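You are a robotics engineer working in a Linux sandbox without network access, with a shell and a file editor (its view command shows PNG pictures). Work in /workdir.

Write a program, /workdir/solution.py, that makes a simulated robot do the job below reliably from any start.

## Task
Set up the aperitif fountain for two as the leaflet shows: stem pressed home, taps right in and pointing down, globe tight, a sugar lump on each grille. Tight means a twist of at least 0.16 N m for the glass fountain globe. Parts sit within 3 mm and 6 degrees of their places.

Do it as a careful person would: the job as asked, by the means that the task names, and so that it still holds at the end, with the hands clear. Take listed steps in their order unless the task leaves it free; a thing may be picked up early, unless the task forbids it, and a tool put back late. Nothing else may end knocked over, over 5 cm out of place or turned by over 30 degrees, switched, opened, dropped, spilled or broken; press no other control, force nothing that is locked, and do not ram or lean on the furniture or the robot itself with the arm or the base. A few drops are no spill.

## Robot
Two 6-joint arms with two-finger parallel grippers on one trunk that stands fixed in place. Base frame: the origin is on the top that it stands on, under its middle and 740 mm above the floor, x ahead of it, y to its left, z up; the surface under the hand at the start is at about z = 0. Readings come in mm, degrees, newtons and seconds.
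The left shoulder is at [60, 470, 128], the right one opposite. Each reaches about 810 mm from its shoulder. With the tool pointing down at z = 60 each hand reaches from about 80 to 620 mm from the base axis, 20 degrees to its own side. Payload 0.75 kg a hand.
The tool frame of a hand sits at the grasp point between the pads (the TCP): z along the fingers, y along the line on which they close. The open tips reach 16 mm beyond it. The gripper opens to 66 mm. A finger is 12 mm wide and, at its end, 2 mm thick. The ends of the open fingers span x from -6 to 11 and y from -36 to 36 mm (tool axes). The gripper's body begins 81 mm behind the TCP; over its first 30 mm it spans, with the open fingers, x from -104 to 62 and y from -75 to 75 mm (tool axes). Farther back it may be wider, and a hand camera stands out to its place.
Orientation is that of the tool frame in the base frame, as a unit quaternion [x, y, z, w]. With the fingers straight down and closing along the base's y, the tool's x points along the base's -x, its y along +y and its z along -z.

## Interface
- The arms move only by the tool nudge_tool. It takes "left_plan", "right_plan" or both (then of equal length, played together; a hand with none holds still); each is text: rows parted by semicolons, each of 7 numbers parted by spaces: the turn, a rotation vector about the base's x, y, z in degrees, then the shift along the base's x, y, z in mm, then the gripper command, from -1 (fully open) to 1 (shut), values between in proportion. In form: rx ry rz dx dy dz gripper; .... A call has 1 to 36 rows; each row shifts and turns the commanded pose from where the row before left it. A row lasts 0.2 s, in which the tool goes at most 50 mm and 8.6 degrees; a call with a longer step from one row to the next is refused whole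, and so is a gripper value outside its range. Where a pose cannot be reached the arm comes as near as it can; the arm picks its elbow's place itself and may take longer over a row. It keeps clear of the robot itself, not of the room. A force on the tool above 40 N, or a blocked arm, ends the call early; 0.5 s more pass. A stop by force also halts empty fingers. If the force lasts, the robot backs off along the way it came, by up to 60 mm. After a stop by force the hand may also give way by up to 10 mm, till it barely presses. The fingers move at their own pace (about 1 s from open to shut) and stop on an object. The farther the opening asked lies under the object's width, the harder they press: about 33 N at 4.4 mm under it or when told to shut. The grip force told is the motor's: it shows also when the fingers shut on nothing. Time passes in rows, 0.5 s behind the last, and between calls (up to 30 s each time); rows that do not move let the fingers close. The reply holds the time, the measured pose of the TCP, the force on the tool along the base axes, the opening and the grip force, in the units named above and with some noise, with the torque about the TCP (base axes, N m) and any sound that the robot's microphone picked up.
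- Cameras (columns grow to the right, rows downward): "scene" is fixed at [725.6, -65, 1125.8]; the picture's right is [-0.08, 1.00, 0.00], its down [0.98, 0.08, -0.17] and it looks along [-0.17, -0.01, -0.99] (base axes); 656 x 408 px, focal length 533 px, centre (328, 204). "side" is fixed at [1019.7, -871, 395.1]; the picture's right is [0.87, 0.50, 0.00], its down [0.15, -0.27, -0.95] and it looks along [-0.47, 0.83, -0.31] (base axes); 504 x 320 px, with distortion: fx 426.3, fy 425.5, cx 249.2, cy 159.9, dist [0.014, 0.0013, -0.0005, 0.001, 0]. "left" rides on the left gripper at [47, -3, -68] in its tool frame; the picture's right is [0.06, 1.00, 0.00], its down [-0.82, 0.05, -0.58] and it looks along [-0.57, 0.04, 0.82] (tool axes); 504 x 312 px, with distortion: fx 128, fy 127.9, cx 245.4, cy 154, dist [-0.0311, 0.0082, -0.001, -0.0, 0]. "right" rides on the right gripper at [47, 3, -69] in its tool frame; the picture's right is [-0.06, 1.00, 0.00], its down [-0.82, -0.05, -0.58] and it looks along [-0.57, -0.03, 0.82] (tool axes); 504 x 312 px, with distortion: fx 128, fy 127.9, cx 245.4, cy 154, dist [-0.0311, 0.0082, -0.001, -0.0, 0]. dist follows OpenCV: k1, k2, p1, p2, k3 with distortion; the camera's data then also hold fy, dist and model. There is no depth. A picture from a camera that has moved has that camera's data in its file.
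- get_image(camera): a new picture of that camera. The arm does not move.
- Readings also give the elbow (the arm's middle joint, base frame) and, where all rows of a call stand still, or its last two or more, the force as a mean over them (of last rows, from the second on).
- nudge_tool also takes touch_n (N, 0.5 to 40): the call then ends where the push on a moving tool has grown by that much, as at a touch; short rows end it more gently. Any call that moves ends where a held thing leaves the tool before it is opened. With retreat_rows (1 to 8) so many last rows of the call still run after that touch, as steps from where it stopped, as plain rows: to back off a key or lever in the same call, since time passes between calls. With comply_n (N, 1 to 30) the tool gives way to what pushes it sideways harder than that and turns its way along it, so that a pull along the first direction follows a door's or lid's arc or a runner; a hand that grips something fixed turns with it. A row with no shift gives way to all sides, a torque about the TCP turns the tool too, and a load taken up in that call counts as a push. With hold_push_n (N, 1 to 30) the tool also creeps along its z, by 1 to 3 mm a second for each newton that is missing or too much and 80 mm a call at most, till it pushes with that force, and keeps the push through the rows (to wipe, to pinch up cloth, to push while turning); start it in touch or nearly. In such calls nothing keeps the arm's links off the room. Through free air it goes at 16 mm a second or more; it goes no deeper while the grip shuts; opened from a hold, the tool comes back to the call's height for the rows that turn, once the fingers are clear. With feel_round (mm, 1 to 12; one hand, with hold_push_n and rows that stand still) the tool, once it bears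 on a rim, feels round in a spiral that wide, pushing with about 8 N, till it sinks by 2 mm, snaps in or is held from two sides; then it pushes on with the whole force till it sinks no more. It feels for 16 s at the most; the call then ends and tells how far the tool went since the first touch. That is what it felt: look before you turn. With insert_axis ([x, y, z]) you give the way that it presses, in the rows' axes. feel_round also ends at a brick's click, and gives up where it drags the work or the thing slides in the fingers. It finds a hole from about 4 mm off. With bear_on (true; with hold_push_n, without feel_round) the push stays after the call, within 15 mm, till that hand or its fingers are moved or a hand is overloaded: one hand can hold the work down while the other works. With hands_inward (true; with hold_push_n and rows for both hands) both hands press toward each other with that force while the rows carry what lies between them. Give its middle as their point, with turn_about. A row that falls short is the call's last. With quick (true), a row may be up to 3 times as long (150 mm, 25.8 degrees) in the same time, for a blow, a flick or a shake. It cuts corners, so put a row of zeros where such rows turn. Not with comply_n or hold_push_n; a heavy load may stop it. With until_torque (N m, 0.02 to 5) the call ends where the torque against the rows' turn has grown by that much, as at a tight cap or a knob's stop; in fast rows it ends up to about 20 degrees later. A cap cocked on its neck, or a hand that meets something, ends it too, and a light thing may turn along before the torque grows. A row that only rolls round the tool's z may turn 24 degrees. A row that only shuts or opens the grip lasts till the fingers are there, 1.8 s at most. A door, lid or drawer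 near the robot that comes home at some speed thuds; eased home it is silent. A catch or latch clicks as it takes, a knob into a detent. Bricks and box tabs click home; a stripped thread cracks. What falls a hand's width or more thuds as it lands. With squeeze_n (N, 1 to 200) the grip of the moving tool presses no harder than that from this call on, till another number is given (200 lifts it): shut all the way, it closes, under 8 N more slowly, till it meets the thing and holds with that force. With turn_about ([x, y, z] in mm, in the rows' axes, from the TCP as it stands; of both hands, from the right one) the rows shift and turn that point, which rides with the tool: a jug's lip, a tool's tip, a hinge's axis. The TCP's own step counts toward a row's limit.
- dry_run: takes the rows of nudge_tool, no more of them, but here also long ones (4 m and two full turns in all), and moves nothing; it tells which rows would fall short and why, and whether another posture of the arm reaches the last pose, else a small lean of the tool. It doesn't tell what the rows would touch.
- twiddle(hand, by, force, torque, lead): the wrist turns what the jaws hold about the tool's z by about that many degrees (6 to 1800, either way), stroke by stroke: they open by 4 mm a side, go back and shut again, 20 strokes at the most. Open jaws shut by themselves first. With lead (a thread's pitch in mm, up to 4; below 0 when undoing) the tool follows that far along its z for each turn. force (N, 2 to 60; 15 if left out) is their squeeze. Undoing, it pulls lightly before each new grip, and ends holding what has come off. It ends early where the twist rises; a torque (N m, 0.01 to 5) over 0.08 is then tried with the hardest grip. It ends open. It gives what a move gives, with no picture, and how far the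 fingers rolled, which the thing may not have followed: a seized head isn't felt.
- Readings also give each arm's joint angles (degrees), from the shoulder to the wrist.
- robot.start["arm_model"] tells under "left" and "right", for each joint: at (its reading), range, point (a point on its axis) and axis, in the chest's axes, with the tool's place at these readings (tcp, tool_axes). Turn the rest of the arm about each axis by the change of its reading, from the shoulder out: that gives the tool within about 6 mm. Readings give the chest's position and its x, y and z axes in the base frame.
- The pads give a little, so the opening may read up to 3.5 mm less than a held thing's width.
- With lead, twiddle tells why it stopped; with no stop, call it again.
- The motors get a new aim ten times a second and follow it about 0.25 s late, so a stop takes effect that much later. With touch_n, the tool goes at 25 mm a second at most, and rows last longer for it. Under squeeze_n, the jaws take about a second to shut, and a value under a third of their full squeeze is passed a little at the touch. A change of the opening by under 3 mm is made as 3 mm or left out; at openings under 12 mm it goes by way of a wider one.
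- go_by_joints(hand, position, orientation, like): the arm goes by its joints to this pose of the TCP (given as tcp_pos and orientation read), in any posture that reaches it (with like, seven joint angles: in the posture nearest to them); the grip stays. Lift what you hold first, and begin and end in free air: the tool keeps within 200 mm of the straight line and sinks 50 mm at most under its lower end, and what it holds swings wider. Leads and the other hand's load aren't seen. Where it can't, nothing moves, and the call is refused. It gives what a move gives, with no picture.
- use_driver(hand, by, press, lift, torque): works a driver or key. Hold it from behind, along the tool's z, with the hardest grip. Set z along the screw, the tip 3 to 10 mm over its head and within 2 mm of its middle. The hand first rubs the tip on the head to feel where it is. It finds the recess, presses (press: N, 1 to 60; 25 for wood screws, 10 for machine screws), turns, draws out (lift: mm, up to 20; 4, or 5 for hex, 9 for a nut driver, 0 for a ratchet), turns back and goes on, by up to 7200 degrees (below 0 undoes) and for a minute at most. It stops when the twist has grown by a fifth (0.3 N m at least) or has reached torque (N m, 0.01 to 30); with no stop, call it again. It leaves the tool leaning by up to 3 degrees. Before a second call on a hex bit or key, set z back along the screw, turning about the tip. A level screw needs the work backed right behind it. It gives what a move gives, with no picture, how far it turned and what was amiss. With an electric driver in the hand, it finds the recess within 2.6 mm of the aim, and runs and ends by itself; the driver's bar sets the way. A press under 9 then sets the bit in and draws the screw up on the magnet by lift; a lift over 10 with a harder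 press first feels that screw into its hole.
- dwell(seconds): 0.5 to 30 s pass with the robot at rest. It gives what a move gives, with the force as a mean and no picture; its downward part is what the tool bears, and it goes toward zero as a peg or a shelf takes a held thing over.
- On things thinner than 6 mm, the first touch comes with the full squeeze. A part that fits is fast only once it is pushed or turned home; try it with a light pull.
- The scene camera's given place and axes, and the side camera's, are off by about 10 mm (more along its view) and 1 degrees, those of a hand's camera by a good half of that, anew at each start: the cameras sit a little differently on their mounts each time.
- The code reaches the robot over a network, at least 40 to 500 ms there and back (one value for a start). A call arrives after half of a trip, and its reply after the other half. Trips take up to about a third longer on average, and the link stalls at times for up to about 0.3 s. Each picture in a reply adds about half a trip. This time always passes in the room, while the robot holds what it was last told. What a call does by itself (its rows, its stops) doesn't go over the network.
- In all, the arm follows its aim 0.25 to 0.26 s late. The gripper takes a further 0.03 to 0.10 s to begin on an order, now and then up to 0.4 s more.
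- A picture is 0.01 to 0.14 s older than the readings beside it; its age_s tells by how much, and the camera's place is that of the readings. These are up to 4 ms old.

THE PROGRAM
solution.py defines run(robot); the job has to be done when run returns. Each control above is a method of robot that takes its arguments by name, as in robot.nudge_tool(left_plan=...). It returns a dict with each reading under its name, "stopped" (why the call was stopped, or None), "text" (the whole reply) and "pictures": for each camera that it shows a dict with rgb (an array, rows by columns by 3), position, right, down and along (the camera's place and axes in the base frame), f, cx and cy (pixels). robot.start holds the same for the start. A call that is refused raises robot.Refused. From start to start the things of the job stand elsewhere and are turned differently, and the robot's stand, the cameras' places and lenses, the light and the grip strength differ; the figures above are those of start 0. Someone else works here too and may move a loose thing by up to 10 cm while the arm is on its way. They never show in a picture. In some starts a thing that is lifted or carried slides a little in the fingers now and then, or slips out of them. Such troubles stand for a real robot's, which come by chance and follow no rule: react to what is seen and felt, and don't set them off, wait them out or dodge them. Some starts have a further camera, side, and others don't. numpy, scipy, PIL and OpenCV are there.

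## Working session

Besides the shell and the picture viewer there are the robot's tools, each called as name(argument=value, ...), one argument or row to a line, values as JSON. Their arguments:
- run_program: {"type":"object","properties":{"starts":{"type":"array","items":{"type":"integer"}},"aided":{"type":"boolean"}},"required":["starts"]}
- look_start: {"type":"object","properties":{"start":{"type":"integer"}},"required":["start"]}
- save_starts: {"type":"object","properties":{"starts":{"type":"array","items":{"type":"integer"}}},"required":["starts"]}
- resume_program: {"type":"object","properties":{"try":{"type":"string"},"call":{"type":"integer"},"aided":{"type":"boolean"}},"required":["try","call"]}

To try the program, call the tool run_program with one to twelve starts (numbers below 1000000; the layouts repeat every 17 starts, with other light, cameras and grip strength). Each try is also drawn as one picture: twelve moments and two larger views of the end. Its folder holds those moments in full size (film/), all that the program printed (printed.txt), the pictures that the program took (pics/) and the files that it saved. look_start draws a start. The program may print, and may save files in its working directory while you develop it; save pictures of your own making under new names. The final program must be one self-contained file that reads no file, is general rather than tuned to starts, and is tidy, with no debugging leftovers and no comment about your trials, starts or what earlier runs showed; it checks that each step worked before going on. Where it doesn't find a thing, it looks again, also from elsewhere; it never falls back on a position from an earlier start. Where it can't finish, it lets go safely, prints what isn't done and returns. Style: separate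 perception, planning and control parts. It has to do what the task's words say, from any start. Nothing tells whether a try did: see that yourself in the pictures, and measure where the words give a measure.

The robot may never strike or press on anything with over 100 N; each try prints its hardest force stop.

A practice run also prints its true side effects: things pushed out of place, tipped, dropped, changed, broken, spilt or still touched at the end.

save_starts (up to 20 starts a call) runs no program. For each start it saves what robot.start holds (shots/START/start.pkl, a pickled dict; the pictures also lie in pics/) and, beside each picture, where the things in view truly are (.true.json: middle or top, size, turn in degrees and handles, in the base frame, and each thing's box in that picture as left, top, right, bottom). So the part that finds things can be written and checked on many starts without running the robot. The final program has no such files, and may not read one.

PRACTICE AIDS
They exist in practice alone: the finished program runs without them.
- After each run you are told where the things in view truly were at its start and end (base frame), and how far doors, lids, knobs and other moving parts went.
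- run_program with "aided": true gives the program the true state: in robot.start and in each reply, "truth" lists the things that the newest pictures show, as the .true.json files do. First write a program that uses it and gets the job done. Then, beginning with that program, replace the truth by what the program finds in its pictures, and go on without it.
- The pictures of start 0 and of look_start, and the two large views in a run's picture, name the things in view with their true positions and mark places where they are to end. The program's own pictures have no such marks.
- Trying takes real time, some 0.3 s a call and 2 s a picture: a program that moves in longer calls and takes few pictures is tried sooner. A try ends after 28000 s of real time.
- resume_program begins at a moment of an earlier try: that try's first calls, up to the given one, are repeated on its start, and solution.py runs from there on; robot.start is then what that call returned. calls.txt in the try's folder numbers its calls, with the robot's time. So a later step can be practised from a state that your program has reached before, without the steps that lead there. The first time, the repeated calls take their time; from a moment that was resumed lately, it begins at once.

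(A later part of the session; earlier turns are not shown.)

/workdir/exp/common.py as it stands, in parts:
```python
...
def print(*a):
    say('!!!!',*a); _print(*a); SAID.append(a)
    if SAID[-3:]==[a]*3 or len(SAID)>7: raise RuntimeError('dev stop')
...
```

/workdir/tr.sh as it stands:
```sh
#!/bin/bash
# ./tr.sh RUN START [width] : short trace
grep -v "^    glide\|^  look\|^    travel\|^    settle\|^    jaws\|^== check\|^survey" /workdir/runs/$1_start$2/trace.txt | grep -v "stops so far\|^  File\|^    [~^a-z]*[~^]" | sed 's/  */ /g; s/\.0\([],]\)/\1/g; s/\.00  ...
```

run_program(
  starts=[0,3,4,6],
  aided=true,
)

```text
start 0: the program ran to its end; ended at 1039 s after 464 calls; force stops 0; side effects: none; picture: runs/027_start0/film.png
truly, at the start (base frame, mm): marble fountain plinth middle [503.0, -35.0, 19.0], turned 3.0 degrees; aperitif glass middle [577.0, -513.0, 45.0], turned -8.0 degrees; sugar grille middle [628.0, -313.0, 16.0], turned 164.0 degrees; sugar lump middle [620.0, -410.0, 14.0], turned 123.0 degrees; brass fountain tap middle [546.0, -332.0, 28.0], turned -100.0 degrees; black tap key middle [440.0, -380.0, 23.0], turned -89.0 degrees; aperitif glass middle [520.0, 124.0, 49.0], turned 52.0 degrees; sugar grille middle [648.0, 263.0, 16.0], turned 133.0 degrees; sugar lump middle [616.0, 410.0, 10.0], turned 39.0 degrees; brass fountain tap middle [561.0, 256.0, 18.0], turned 51.0 degrees; black tap key middle [432.0, 319.0, 23.0], turned 96.0 degrees; fountain stem middle [456.0, 272.0, 23.0], turned 65.0 degrees; glass fountain globe middle [331.0, -225.0, 43.0], turned -145.0 degrees; aperitif fountain leaflet middle [185.0, 53.0, 133.0], turned 85.0 degrees; board with fountain globe middle [520.0, -335.0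, 15.0], turned 80.0 degrees; board with fountain stem middle [519.0, 253.0, 15.0], turned 88.0 degrees
truly, at the end (base frame, mm): marble fountain plinth middle [499.0, -50.0, 19.0], turned -20.0 degrees; aperitif glass middle [565.0, -73.0, 61.0], turned 164.0 degrees; sugar grille middle [565.0, -74.0, 103.0], turned -173.0 degrees; sugar lump middle [602.0, -355.0, 14.0], turned 125.0 degrees; brass fountain tap middle [546.0, -332.0, 28.0], turned -100.0 degrees; black tap key middle [440.0, -380.0, 23.0], turned -89.0 degrees; aperitif glass middle [434.0, -25.0, 61.0], turned -25.0 degrees; sugar grille middle [434.0, -25.0, 103.0], turned 92.0 degrees; sugar lump middle [436.0, -23.0, 110.0], turned -20.0 degrees; brass fountain tap middle [561.0, 256.0, 18.0], turned 51.0 degrees; black tap key middle [432.0, 319.0, 23.0], turned 96.0 degrees; fountain stem middle [499.0, -50.0, 104.0], turned -19.0 degrees; glass fountain globe middle [331.0, -225.0, 43.0], turned -145.0 degrees; striped t-shirt middle [326.0, -626.0, 31.0], its own corners (two of the hem, then the upper outer ends) [[292.0, -598.0, 2.0], [350.0, -609.0, 1.0], [412.0, -594.0, 1.0], [278.0, -663.0, 1.0]], the middle of its top edge [391.0, -645.0, 19.0], 20% lying open; board with fountain globe middle [520.0, -335.0, 15.0], turned 80.0 degrees; board with fountain stem middle [519.0, 253.0, 15.0], turned 88.0 degrees
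Trouble: the sugar lump is not where it should be.
Trouble: the left hand cannot reach that far.
Trouble: the fingers did not get hold of the sugar lump as planned.
Trouble: the sugar lump is not where it was.
Trouble: the sugar lump is not where it was.
Trouble: the sugar lump does not sit right.
Trouble: the sugar lump does not sit right.
Trouble: the sugar lump does not sit right.

start 3: the program ran to its end; ended at 1096 s after 503 calls; force stops 0; side effects: none; picture: runs/027_start3/film.png
truly, at the start (base frame, mm): marble fountain plinth middle [447.0, 36.0, 19.0], turned -12.0 degrees; aperitif glass middle [512.0, -185.0, 49.0], turned 60.0 degrees; sugar grille middle [639.0, -171.0, 16.0], turned 79.0 degrees; sugar lump middle [595.0, -369.0, 14.0], turned 131.0 degrees; brass fountain tap middle [537.0, -297.0, 28.0], turned -90.0 degrees; black tap key middle [516.0, -478.0, 8.0], turned -10.0 degrees; aperitif glass middle [493.0, 183.0, 49.0], turned 4.0 degrees; sugar grille middle [618.0, 289.0, 16.0], turned 176.0 degrees; sugar lump middle [589.0, 454.0, 11.0], turned 140.0 degrees; brass fountain tap middle [484.0, 411.0, 18.0], turned -60.0 degrees; black tap key middle [577.0, 334.0, 16.0], turned 103.0 degrees; fountain stem middle [404.0, 315.0, 20.0], turned 100.0 degrees; glass fountain globe middle [391.0, -180.0, 60.0], turned 124.0 degrees; striped t-shirt middle [326.0, -576.0, 31.0], its own corners (two of the hem, then the upper outer ends) [[292.0, -548.0, 2.0], [350.0, -559.0, 1.0], [412.0, -544.0, 1.0], [278.0, -613.0, 1.0]], the middle of its top edge [390.0, -595.0, 19.0], 20% lying open; aperitif fountain leaflet middle [193.0, -32.0, 133.0], turned 91.0 degrees; board with fountain stem middle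 [514.0, 305.0, 15.0], turned 87.0 degrees
truly, at the end (base frame, mm): marble fountain plinth middle [448.0, 20.0, 19.0], turned -22.0 degrees; aperitif glass middle [512.0, -6.0, 61.0], turned 86.0 degrees; sugar grille middle [512.0, -6.0, 103.0], turned 97.0 degrees; sugar lump middle [511.0, -6.0, 110.0], turned 160.0 degrees; brass fountain tap middle [487.0, 5.0, 159.0], turned -22.0 degrees; black tap key middle [516.0, -478.0, 8.0], turned -10.0 degrees; aperitif glass middle [383.0, 46.0, 61.0], turned 92.0 degrees; sugar grille middle [383.0, 45.0, 103.0], turned -120.0 degrees; sugar lump middle [383.0, 48.0, 110.0], turned 157.0 degrees; brass fountain tap middle [409.0, 36.0, 159.0], turned 159.0 degrees; black tap key middle [577.0, 334.0, 16.0], turned 103.0 degrees; fountain stem middle [448.0, 20.0, 104.0], turned -22.0 degrees; glass fountain globe middle [391.0, -180.0, 60.0], turned 124.0 degrees; board with fountain stem middle [514.0, 305.0, 15.0], turned 87.0 degrees; striped t-shirt middle [326.0, -576.0, 31.0], its own corners (two of the hem, then the upper outer ends) [[292.0, -548.0, 2.0], [350.0, -559.0, 1.0], [412.0, -544.0, 1.0], [278.0, -613.0, 1.0]], the middle of its top edge [390.0, -595.0, 19.0], 20% lying open; board with fountain globe middle [512.0, -305.0, 15.0], turned 90.0 degrees
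Trouble: no hand can take the key to its place.
Trouble: no hand can take the key to its place.
Trouble: no hand can take the key to its place.

start 4: the program ran to its end; ended at 1228 s after 568 calls; force stops 0; side effects: none; picture: runs/027_start4/film.png
truly, at the start (base frame, mm): marble fountain plinth middle [491.0, -7.0, 19.0], turned 20.0 degrees; aperitif glass middle [517.0, -180.0, 49.0], turned -59.0 degrees; sugar grille middle [625.0, -291.0, 16.0], turned 61.0 degrees; sugar lump middle [642.0, -359.0, 14.0], turned 40.0 degrees; brass fountain tap middle [508.0, -281.0, 18.0], turned -109.0 degrees; black tap key middle [383.0, -359.0, 23.0], turned -83.0 degrees; aperitif glass middle [545.0, 195.0, 49.0], turned -131.0 degrees; sugar grille middle [657.0, 278.0, 16.0], turned 90.0 degrees; sugar lump middle [635.0, 421.0, 14.0], turned -34.0 degrees; brass fountain tap middle [510.0, 326.0, 24.0], turned 168.0 degrees; black tap key middle [472.0, 402.0, 23.0], turned 79.0 degrees; fountain stem middle [411.0, 326.0, 19.0], turned -109.0 degrees; glass fountain globe middle [272.0, -266.0, 46.0], turned -100.0 degrees; aperitif fountain leaflet middle [165.0, 37.0, 133.0], turned 90.0 degrees; striped t-shirt middle [326.0, -576.0, 31.0], its own corners (two of the hem, then the upper outer ends) [[292.0, -548.0, 2.0], [350.0, -559.0, 1.0], [412.0, -544.0, 1.0], [278.0, -613.0, 1.0]], the middle of its top edge [391.0, -595.0, 19.0], 20% lying open; board with fountain stem middle [524.0, 300.0, 15.0], turned 89.0 degrees
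truly, at the end (base frame, mm): marble fountain plinth middle [493.0, -5.0, 19.0], turned 20.0 degrees; aperitif glass middle [427.0, -28.0, 61.0], turned -41.0 degrees; sugar grille middle [427.0, -27.0, 103.0], turned 68.0 degrees; sugar lump middle [425.0, -27.0, 110.0], turned 21.0 degrees; brass fountain tap middle [453.0, -19.0, 159.0], turned -161.0 degrees; black tap key middle [426.0, -28.0, 176.0], turned -160.0 degrees; aperitif glass middle [558.0, 20.0, 61.0], turned 133.0 degrees; sugar grille middle [558.0, 19.0, 103.0], turned 70.0 degrees; sugar lump middle [557.0, 20.0, 110.0], turned -159.0 degrees; brass fountain tap middle [532.0, 10.0, 159.0], turned 20.0 degrees; black tap key middle [472.0, 402.0, 23.0], turned 79.0 degrees; fountain stem middle [493.0, -5.0, 104.0], turned 20.0 degrees; glass fountain globe middle [272.0, -266.0, 46.0], turned -100.0 degrees; board with fountain stem middle [524.0, 300.0, 15.0], turned 89.0 degrees; striped t-shirt middle [326.0, -576.0, 31.0], its own corners (two of the hem, then the upper outer ends) [[292.0, -548.0, 2.0], [350.0, -559.0, 1.0], [412.0, -544.0, 1.0], [278.0, -613.0, 1.0]], the middle of its top edge [391.0, -595.0, 19.0], 20% lying open; board with fountain globe middle [513.0, -293.0, 15.0], turned 88.0 degrees
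Trouble: no hand can take the key to its place.
Trouble: no hand can take the key to its place.
Trouble: no hand can take the key to its place.

start 6: the program ran to its end; ended at 1457 s after 331 calls; force stops 1, the hardest at 42 N; side effects: none; picture: runs/027_start6/film.png
truly, at the start (base frame, mm): marble fountain plinth middle [546.0, 57.0, 19.0], turned 6.0 degrees; aperitif glass middle [599.0, -79.0, 49.0], turned 176.0 degrees; sugar grille middle [603.0, -251.0, 16.0], turned 53.0 degrees; sugar lump middle [608.0, -339.0, 14.0], turned 15.0 degrees; brass fountain tap middle [492.0, -205.0, 18.0], turned -44.0 degrees; black tap key middle [505.0, -285.0, 23.0], turned -143.0 degrees; aperitif glass middle [603.0, 259.0, 46.0], turned 69.0 degrees; sugar grille middle [621.0, 448.0, 16.0], turned -24.0 degrees; sugar lump middle [603.0, 528.0, 14.0], turned 116.0 degrees; brass fountain tap middle [503.0, 395.0, 18.0], turned 45.0 degrees; black tap key middle [441.0, 488.0, 23.0], turned -16.0 degrees; fountain stem middle [377.0, 409.0, 19.0], turned -129.0 degrees; glass fountain globe middle [315.0, -177.0, 44.0], turned 114.0 degrees; aperitif fountain leaflet middle [186.0, -1.0, 133.0], turned 89.0 degrees; striped t-shirt middle [326.0, -476.0, 31.0], its own corners (two of the hem, then the upper outer ends) [[292.0, -448.0, 2.0], [350.0, -459.0, 1.0], [412.0, -444.0, 1.0], [278.0, -513.0, 1.0]], the middle of its top edge [391.0, -495.0, 19.0], 20% lying open; board with fountain stem middle [510.0, 428.0, 15.0], turned 86.0 degrees
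truly, at the end (base frame, mm): marble fountain plinth middle [494.0, 74.0, 19.0], turned 6.0 degrees; aperitif glass middle [599.0, -79.0, 49.0], turned 176.0 degrees; sugar grille middle [603.0, -251.0, 16.0], turned 53.0 degrees; sugar lump middle [608.0, -339.0, 14.0], turned 15.0 degrees; brass fountain tap middle [492.0, -205.0, 18.0], turned -44.0 degrees; black tap key middle [505.0, -285.0, 23.0], turned -143.0 degrees; aperitif glass middle [603.0, 259.0, 46.0], turned 69.0 degrees; sugar grille middle [621.0, 448.0, 16.0], turned -24.0 degrees; sugar lump middle [603.0, 528.0, 14.0], turned 116.0 degrees; brass fountain tap middle [503.0, 395.0, 18.0], turned 45.0 degrees; black tap key middle [441.0, 488.0, 23.0], turned -16.0 degrees; fountain stem middle [494.0, 74.0, 104.0], turned 6.0 degrees; glass fountain globe middle [315.0, -177.0, 44.0], turned 114.0 degrees; board with fountain globe middle [512.0, -205.0, 15.0], turned 90.0 degrees; aperitif fountain leaflet middle [186.0, -1.0, 133.0], turned 89.0 degrees; board with fountain stem middle [510.0, 428.0, 15.0], turned 86.0 degrees
Trouble: what the left hand pressed came loose in its fingers.
Trouble: the left arm met something on its way.
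Trouble: the left arm met something on its way.
Trouble: a stem is nowhere to be seen.
Trouble: a stem is nowhere to be seen.
Trouble: a stem is nowhere to be seen.
```

```bash
cd /workdir; echo == 6; ./tr.sh 027 6 180 | head -42; echo == 0; ./tr.sh 027 0 180 | grep -n "" | sed -n '1,4p;45,125p' | grep -v "pressed\|measured"
```

```text
== 6
drag left 0.43 [-20. 15. 24.]
dragged [ 2.09 -0.21 -0.37] [523, 74, 19] 31 0 est [527.79 76.62 19.08] 31.22 0.09
 slow fit_lying 15s
 fit 31 stem True 0.59 [377, 409, 19] -129 95 est [379.82 414.07 20.29] -128.65 95.44
 fit 31 tap True 0.47 [503, 395, 18] 45 15 est [506.95 400.69 18.52] 45.61 14.96
 fit 31 key True 0.56 [441, 488, 23] -16 0 est [443.67 493.3 24.18] 158.79 2.37
choose stem left cost 0.87 width 14.40 tilt 89.92 xup 1.00
lifted 40 stem [-0.2 -1.3 0.9 -0.2 -0. -0.3] 0.57 [375, 410, 60] -129 95 est [377.28 414.62 61.14] -129.29 94.96
 measured 46 [522, 74, 130] 29 0 est [527.09 76.86 131.32] 30.99 0.28
 measured 51 [524, 74, 127] 30 0 est [529.36 76.7 128.58] 31.84 0.48
 pressed 62 left 4.14 push 4.50 
 measured 66 [524, 74, 119] 30 1 est [529.2 76.26 120.85] 31.42 1.42
 pressed 75 left 4.55 push 4.50 
 measured 79 [524, 74, 119] 30 1 est [529.3 77. 120.78] 31.34 1.30
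 pressed 86 left 3.95 push 4.50 
 measured 90 [525, 74, 119] 30 1 est [529.17 76.91 120.27] 31.51 1.27
 pressed 97 left 4.99 push 4.50 
 measured 102 [524, 76, 121] 30 1 est [529.4 79.02 121.82] 31 1.04
 pressed 108 left 5.38 push 4.50 
 measured 112 [525, 75, 122] 30 0 est [530.17 79.74 122.97] 31.25 0.34
 pressed 118 left -1.46 push 1.50 
!!!! Trouble: what the left hand pressed came loose in its fingers.
!!!! Trouble: the left arm met something on its way.
!!!! Trouble: the left arm met something on its way.
 slow fit_lying 16s
 fit 147 stem False None [489, 83, 104] 23 0 est [519.22 115.27 35.97] -0.02 89.99
 slow fit_lying 13s
 fit 151 stem False None [497, 63, 104] 11 0 est [544.9 4.85 16.63] 166.87 90.02
 slow fit_lying 12s
 fit 158 stem False None [497, 63, 104] 11 0 est [ 619.44 -243.46 90.41] 59.07 0.84
 slow fit_lying 12s
 fit 162 stem False None [497, 63, 104] 11 0 est [ 563.02 -185.02 25.26] 9.66 90.18
 slow fit_lying 14s
 fit 169 stem False None [497, 63, 104] 11 0 est [717.05 249.98 15.1 ] -176.65 89.61
 slow fit_lying 14s
 fit 173 stem False None [497, 63, 104] 11 0 est [694.77 290.23 16.26] -137.40 88.95
 slow fit_lying 14s
 fit 180 stem False None [497, 63, 104] 11 0 est [ 596.71 -275.34 13.51] 10.01 89.87
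 slow fit_lying 13s
 fit 184 stem False None [497, 63, 104] 11 0 est [ 582.97 -291.99 41.3 ] -152.94 91.13
 slow fit_lying 15s
 fit 192 stem False None [490, 85, 108] 5 7 est [544.71 35.42 30.37] 128.31 94.97
== 0
1:drag right 0.12 [ 0. -15. -24.]
2:dragged [-1.77 3.21 -1.3 ] [499, -50, 19] -20 0 est [494.27 -55.81 18.44] -20.10 0.11
3: fit 33 stem True 0.57 [456, 272, 23] 65 92 est [453.45 265.76 23.55] 65.32 91.54
4: fit 33 tap True 0.60 [561, 256, 18] 51 15 est [558.76 250.71 16.8 ] 51.76 12.19
45: fit 217 grille True 0.76 [628, -313, 16] 164 0 est [ 624.9 -318.19 15.76] 0.32 0.52
46: fit 217 tap True 0.77 [546, -332, 28] -100 1 est [ 543.17 -337.59 28.17] -99.46 1.22
47: fit 222 grille True 0.75 [648, 263, 16] 133 0 est [646.03 256.49 15.25] 3.69 0.37
48: fit 222 tap True 0.67 [561, 256, 18] 51 15 est [557.73 251.62 18.11] 51.58 14.41
49:choose grille left cost 0.69 width 58.40 tilt 30.01 xup 0.50
50:lifted 234 grille [ 0.3 -0.4 0.5 1.1 0.4 -0. ] 0.91 [650, 265, 56] 132 0 est [646.85 260.04 56.82] 18.86 1.61
55:home 256 [ 0.34 -1.44 0.42 -0.27 -0.11 0.09] False
56:inside 256 [ 0.34 -1.44 0.42 -0.27 -0.11 0.09]
57:CONFIRM 261 grille True [ 0.1 0.3 0.3 0.1 -0.2 0. ] [434, -24, 103] 92 0 plinth [499, -50, 19] -20.00
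58:choose grille right cost 1.32 width 58.40 tilt 39.98 xup -0.64
59:lifted 270 grille [-0.5 0.7 0.5 0.6 -0.1 -0. ] 0.73 [627, -313, 58] 163 0 est [ 624.37 -317.97 57.24] -44.70 0.88
64:home 287 [-0.82 0.43 0.61 0.52 0.37 -0.06] False
65:inside 287 [-0.82 0.43 0.61 0.52 0.37 -0.06]
66:CONFIRM 292 grille True [-0. -0.2 0.4 -0.6 1. -0.5] [565, -74, 103] -173 0 plinth [499, -50, 19] -20.00
67: fit 297 lump False None [602, -355, 14] 125 0 est [ 617.46 -416.03 14.35] 121.85 2.05
68: fit 301 lump False None [602, -355, 14] 125 0 est [ 653.56 -492.01 5.08] 96.84 16.59
69: fit 307 lump True 0.91 [602, -355, 14] 125 0 est [ 598.1 -360.64 14.27] 124.16 1.02
70: fit 307 tap True 0.57 [546, -332, 28] -100 1 est [ 541.66 -337.74 28.17] -99.55 1.06
71: fit 312 lump True 0.72 [616, 410, 10] 39 16 est [613.53 405.42 11.43] -141.70 17.84
72:choose lump left cost 1.60 width 18 tilt 40.05 xup 0.64
73:lifted 320 lump [ 2.5 0.3 -0. -0. 0.9 -0.3] 0.80 [615, 410, 53] 39 17 est [612.45 405.44 53.41] 39.50 16.14
74:!!!! Trouble: the sugar lump is not where it should be.
75:!!!! Trouble: the left hand cannot reach that far.
77:put down 344 [489, 329, 38] -139 3 est [486.81 323.76 14.78] 40.07 0.54
78: fit 351 lump True 0.77 [491, 328, 14] -140 0 est [487.39 323.51 14.42] 40.89 1.20
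79: fit 351 key True 0.49 [432, 319, 23] 96 0 est [428.11 314.89 21.63] 95.57 0.16
80:choose lump left cost 1.64 width 18 tilt 40.05 xup 0.64
81:lifted 362 lump [-0. 0.4 0.1 -0.5 2.1 0.1] 0.75 [491, 327, 56] -140 1 est [488.08 322.68 57.51] -139.78 2.18
86:home 379 [ 1.15 -0.2 -3.29 -0.07 -0.22 0.01] False
87:inside 379 [ 1.15 -0.2 -3.29 -0.07 -0.22 0.01]
88:CONFIRM 389 lump False [ 2. 2.1 0.3 0.6 -0. 0.3] [436, -24, 110] -21 0 plinth [499, -50, 19] -20.00
89:!!!! Trouble: the fingers did not get hold of the sugar lump as planned.
90:lifted 413 lump [ 2.4 0.1 1. -0.1 -0.4 0.6] 0.53 [438, -21, 120] -20 0 est [433.22 -26.17 118.58] -20.61 1.02
95:home 431 [ 0.13 1.53 -2.95 -0.3 -0.33 0.27] False
96:inside 431 [ 0.13 1.53 -2.95 -0.3 -0.33 0.27]
97:CONFIRM 441 lump False [ 1.6 3.4 0. 0.9 -0.5 1.7] [436, -23, 110] -20 0 plinth [499, -50, 19] -20.00
98:!!!! Trouble: the sugar lump is not where it was.
99:!!!! Trouble: the sugar lump is not where it was.
100:!!!! Trouble: the sugar lump does not sit right.
101:!!!! Trouble: the sugar lump does not sit right.
102:!!!! Trouble: the sugar lump does not sit right.
103:Traceback (most recent call last):
104: while self.advance():
105: ~~~~~~~~~~~~^^
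106: fn(*a,**k); return f(*a,**k)
107: ~^^^^^^^^
108: self.mend(begun[0]) if begun else self.fill(*self.choose(seats))
109: raise Trouble(f"the {part.kind.name} does not sit right")
110:<run_path>.Trouble: the sugar lump does not sit right
111:
112:During handling of the above exception, another exception occurred:
113:
114:Traceback (most recent call last):
115: main(w)
116: def main(w): w.run()
117: ~~~~~^^
118: print(f"Trouble: {trouble}.")
119: if SAID[-3:]==[a]*3 or len(SAID)>7: raise RuntimeError('dev stop')
120: ^^^^^^^^^^^^^^^^^^^^^^^^^^^^^^
121:RuntimeError: dev stop
122:
```

```bash
cd /workdir && awk '/measured 51/,/checkpoint.*recover/' runs/027_start6/trace.txt | grep -v "^  look" | sed 's/  */ /g; s/sur .*//; s/T \[[^]]*\]//' | cut -c1-130 | sed -n '1,12p;62,200p'; awk '/came loose/,/fit 147/' runs/027_start6/trace.txt | sed 's/  */ /g; s/sur .*//; s/T \[[^]]*\]//' | cut -c1-200 | head -16
```

```text
 measured 51 [524.0, 74.0, 127.0] 30.00 0 est [529.36 76.7 128.58] 31.84 0.48
 settle 55 l 0.4 [-0. -0.2 -0. -0. 0.1 0.2]
 glide 56 l miss [ 0.1 -0.3 -0. 0.1 -0.1 0.1] push 0.00 F [-3.7 2.6 -2.4]  gap 14.40 
 glide 57 l miss [-0.3 0. 1. -0.1 -0.1 0.1] push 0.00 F [-4.3 2.4 -1. ]  gap 14.40 
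 glide 58 l miss [-0.1 -0.1 2. -0.2 -0.1 0. ] push 0.00 F [-4.2 2.7 -0.6]  gap 14.40 
 glide 59 l miss [ 0.6 -0.8 1.9 -0.4 0.1 -0.1] push 1.50 F [-4.7 1.6 1.4]  gap 14.40 
 glide 60 l miss [-0.5 -0.7 1.1 -0.2 -0.1 0. ] push 3.00 F [ 2.7 -3.7 -0.6]  gap 14.40 
 glide 61 l miss [-0.4 -0.8 2.1 -0.2 -0.2 0.1] push 3.00 F [-5.6 2.3 2.9]  gap 14.40 
 glide 62 l miss [ 0. -1.3 1.9 -0.3 -0.1 -0.1] push 4.50 F [-6.4 2.3 4.8]  gap 14.40 
 pressed 62 left 4.14 push 4.50 
 glide 64 l miss [-0.1 -1.3 -6.9 -0.1 0.6 0. ] push 0.00 F [ 4.9 -3.1 -6.1]  gap 14.20 
 measured 66 [524.0, 74.0, 119.0] 30.00 1 est [529.2 76.26 120.85] 31.42 1.42
 glide 124 l miss [ 0.5 -0.7 2.6 -0.1 0.1 0. ] push 10.00 F [-2. 1.4 17. ]  gap 14.00 
 glide 125 l miss [ 0.6 -1.1 2.5 0.2 0.1 0.3] push 15.00 F [-0.2 -1.4 20.4]  gap 14.00 
 glide 126 l miss [ 1. -1.4 2.8 0.3 0.2 0.4] push 20.00 F [-2.6 -1. 24.4]  gap 14.00 
 glide 127 l miss [ 1.3 -2. 2.6 0.7 0.2 0.5] push 25.00 F [-0.8 -2.8 29.2]  gap 14.00 
 # 128 ['heard: snap', 'stops so far: 1, the hardest at 42 N', 'stopped in row 4 (left hand): the force on the tool passed its lim
 glide 128 l miss [ 1.5 -3.8 1.1 1.7 -0.1 0.7] push 30.00 F [0.6 0.6 5. ]  gap 12.20 
!!!! Trouble: what the left hand pressed came loose in its fingers.
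== checkpoint 128 recover
!!!! Trouble: what the left hand pressed came loose in its fingers.
== checkpoint 128 recover
 # 129 ['stops so far: 1, the hardest at 42 N']
 # 130 ['stops so far: 1, the hardest at 42 N']
 # 131 ['stops so far: 1, the hardest at 42 N']
 travel 131 r q [ 0. -20. 100. -1. 91. 1.] miss 
 # 132 ['stops so far: 2, the hardest at 42 N', 'stopped in row 9 (left hand): the arm was blocked; the commanded pose is now the measured one']
 glide 132 l miss [ 0.8 -1.8 -37.3 2. 1.4 -0.6] push 0.00 F [-3.2 4.2 -1.2]  gap 12.00 
 # 133 ['stops so far: 3, the hardest at 42 N', 'stopped in row 6 (left hand): the arm was blocked; the commanded pose is now the measured one']
!!!! Trouble: the left arm met something on its way.
== checkpoint 133 recover
 # 134 ['stops so far: 3, the hardest at 42 N']
 # 135 ['stops so far: 3, the hardest at 42 N']
 glide 135 l miss [ 1.5 -3.6 -35. 1.7 1.7 0.3] push 0.00 F [ -1.6 -1.6 -13. ]  gap 12.00 
 # 136 ['stops so far: 4, the hardest at 42 N', 'stopped in row 15 (left hand): the arm was blocked (hand on something outside); the commanded pose is now the measured one']
!!!! Trouble: the left arm met something on its way.
```

```bash
cd /workdir && for s in 3 4; do ./tr.sh 027 $s 150 | grep -B4 -A1 -m1 "no hand can"; ls runs/027_start$s/ck | tail -6 | tr '\n' ' '; done; cat > st.py <<'E'
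# pecks per insertion
import sys,re,glob
for f in sorted(sum((glob.glob(f'/workdir/runs/{r}_start*/trace.txt') for r in sys.argv[1:]),[])):
    out=[];n=0;k=''
    for l in open(f):
        if l.startswith('lifted'): k=l.split()[2]; n=-1
        if 'measured' in l[:12]: n+=1
        if l.startswith('inside'): out.append(f'{k}:{n}')
        if l.startswith('!!!!'): out.append('!')
    print(f.split('/')[-2],' '.join(out))
E
echo; python3 st.py 027; for s in 0 3 4; do ./tr.sh 027 $s 150 | awk '/^lifted.*lump/,/CONFIRM/' | grep "measured\|home\|CONFIRM" | cut -c1-110; done
```

```text
 fit 482 key True 0.45 [577, 334, 16] 103 96 est [580.68 332.3 15.86] 103.07 98.60
 fit 487 key True 0.47 [516, -478, 8] -10 96 est [ 515.13 -482.39 8.4 ] -9.55 97.19
choose key None cost inf width None
 slow plan_detour 20s
!!!! Trouble: no hand can take the key to its place.
 fit 495 key True 0.52 [577, 334, 16] 103 96 est [580.54 330.86 16.49] 98.32 96.13
0432_next.pkl 0477_next.pkl 0487_recover.pkl 0491_next.pkl 0495_recover.pkl 0499_next.pkl inside 545 [-0.24 -0.73 -1.05 -0.26 0.16 0.04]
CONFIRM 550 key True [ 0.7 -0.4 -0.3 0.9 0.9 0.4] [426, -28, 176] -160 2 plinth [493, -5, 19] 20.00
choose key None cost inf width None
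 slow plan_detour 22s
!!!! Trouble: no hand can take the key to its place.
 fit 560 key True 0.59 [472, 402, 23] 79 0 est [461.8 407.28 22.54] 77.15 1.22
0497_next.pkl 0550_next.pkl 0550_recover.pkl 0556_next.pkl 0560_recover.pkl 0564_next.pkl 
027_start0 stem:1 glass:5 glass:1 grille:1 grille:1 ! ! lump:1 ! lump:1 ! ! ! ! !
027_start3 stem:1 glass:2 glass:1 grille:1 grille:1 lump:1 lump:1 lump:1 tap:1 tap:1 ! ! !
027_start4 stem:1 glass:1 glass:1 grille:1 grille:1 lump:1 lump:1 tap:8 tap:1 key:1 ! ! !
027_start6 ! ! ! ! ! !
 measured 369 [433, -26, 123] -20 3 est [428.98 -30.98 119.54] -20.52 0.88
 measured 371 [433, -26, 123] -20 3 est [428.59 -31.18 119.58] -19.25 1.57
home 379 [ 1.15 -0.2 -3.29 -0.07 -0.22 0.01] False
CONFIRM 389 lump False [ 2. 2.1 0.3 0.6 -0. 0.3] [436, -24, 110] -21 0 plinth [499, -50, 19] -20.00
 measured 419 [434, -26, 125] -20 3 est [429.62 -31.03 123.63] -20.49 1.99
 measured 423 [436, -24, 121] -20 2 est [431.31 -29.02 118.38] -20.57 1.95
home 431 [ 0.13 1.53 -2.95 -0.3 -0.33 0.27] False
CONFIRM 441 lump False [ 1.6 3.4 0. 0.9 -0.5 1.7] [436, -23, 110] -20 0 plinth [499, -50, 19] -20.00
 measured 291 [385, 48, 124] 160 16 est [387.01 44.58 123.57] -20.73 14.80
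 measured 295 [384, 47, 119] 158 2 est [385. 43.71 117.84] -23.02 0.40
home 304 [ 1.17 -0.88 -1.43 -0.3 -0.44 0.02] False
CONFIRM 313 lump False [ 1.3 -3.2 0.4 1.2 -0.8 1.2] [384, 46, 110] 158 0 plinth [448, 23, 19] -23.00
 measured 329 [383, 50, 126] 156 1 est [385.27 46.42 124.92] -23.17 0.53
 measured 332 [383, 50, 121] 156 0 est [385.27 46.21 120.67] -22.82 0.20
home 339 [-0. 0.13 -0.93 -0.17 -0.25 0.02] False
CONFIRM 344 lump True [-1.2 1.1 -0.1 0. 0.6 -0.5] [383, 51, 110] 156 0 plinth [448, 23, 19] -23.00
 measured 362 [513, -6, 122] 157 1 est [514.16 -10.24 122.49] -23.50 1.32
 measured 367 [512, -5, 118] 157 0 est [513.27 -8.96 118.59] -23.20 0.66
home 376 [-0.51 1.3 0.02 0.58 -0.13 -0.09] False
CONFIRM 381 lump True [-2.1 -1. 0.3 0.3 -0.3 1.5] [510, -5, 110] 159 0 plinth [448, 23, 19] -23.00
 measured 245 [426, -31, 128] 20 6 est [417.62 -26.18 127.98] 19.96 3.91
 measured 251 [424, -30, 118] 19 3 est [415.34 -24.92 118.25] 19.67 2.15
home 257 [ 0.92 0.17 0.7 -0.01 -0.02 0.12] False
CONFIRM 264 lump True [-1.9 1.3 0.1 -0.8 -0.3 0.1] [424, -29, 110] 20 0 plinth [491, -7, 19] 20.00
 measured 283 [558, 21, 123] -160 0 est [549.48 24.73 123.29] 19.95 0.18
 measured 290 [556, 19, 118] -160 1 est [547.15 24.24 117.99] 19.66 0.35
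home 299 [-0.84 -0.02 -0.31 -0.22 0.12 -0.02] False
CONFIRM 304 lump True [-1.6 0.6 -0.1 -1.1 0.2 0.4] [555, 18, 110] -160 0 plinth [491, -7, 19] 20.00
```

```bash
cd /workdir && ls && wc -l src/*.py && cat build.sh
```

```text
__pycache__
a1.py
a2.py
ba.py
build.sh
crop.py
d1.py
d2.py
d3.py
dev.py
exp
f1.py
f2.py
f3.py
fit1.py
fit2.py
fit3.py
fit4.py
fit5.py
fit6.py
fit_finger.py
g1.py
g2.py
g3.py
g4.py
g5.py
g6.py
g7.py
g8.py
h1.py
h2.py
h3.py
ov.py
parts_dev.py
pics
rect.py
runs
shapes_dev.py
shots
solution.py
src
src_ctx4
src_ctx6
src_ctx7
st.py
start0
sub.py
t1.py
t10.py
t11.py
t12.py
t2.py
t3.py
t4.py
t5.py
t6.py
t7.py
t8.py
t9.py
tools_show.py
tr.sh
v
zz.py
   132 src/01_geometry.py
    69 src/02_arm.py
   162 src/03_shape.py
   106 src/04_parts.py
   174 src/04_parts2.py
   260 src/05_picture.py
   219 src/06_belief.py
    99 src/07_search.py
    42 src/07_search2.py
   188 src/08_room.py
   126 src/09_space.py
   207 src/10_grasp.py
   215 src/11_hand.py
   582 src/12_job.py
   129 src/kin0.py
  2710 total
#!/bin/bash
# ./build.sh [dev files...] -> solution.py
cd /workdir; cat $(ls src/[0-9][0-9]_*.py | LC_ALL=C sort) "$@" > solution.py; python3 -m py_compile solution.py && wc -l solution.py
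```

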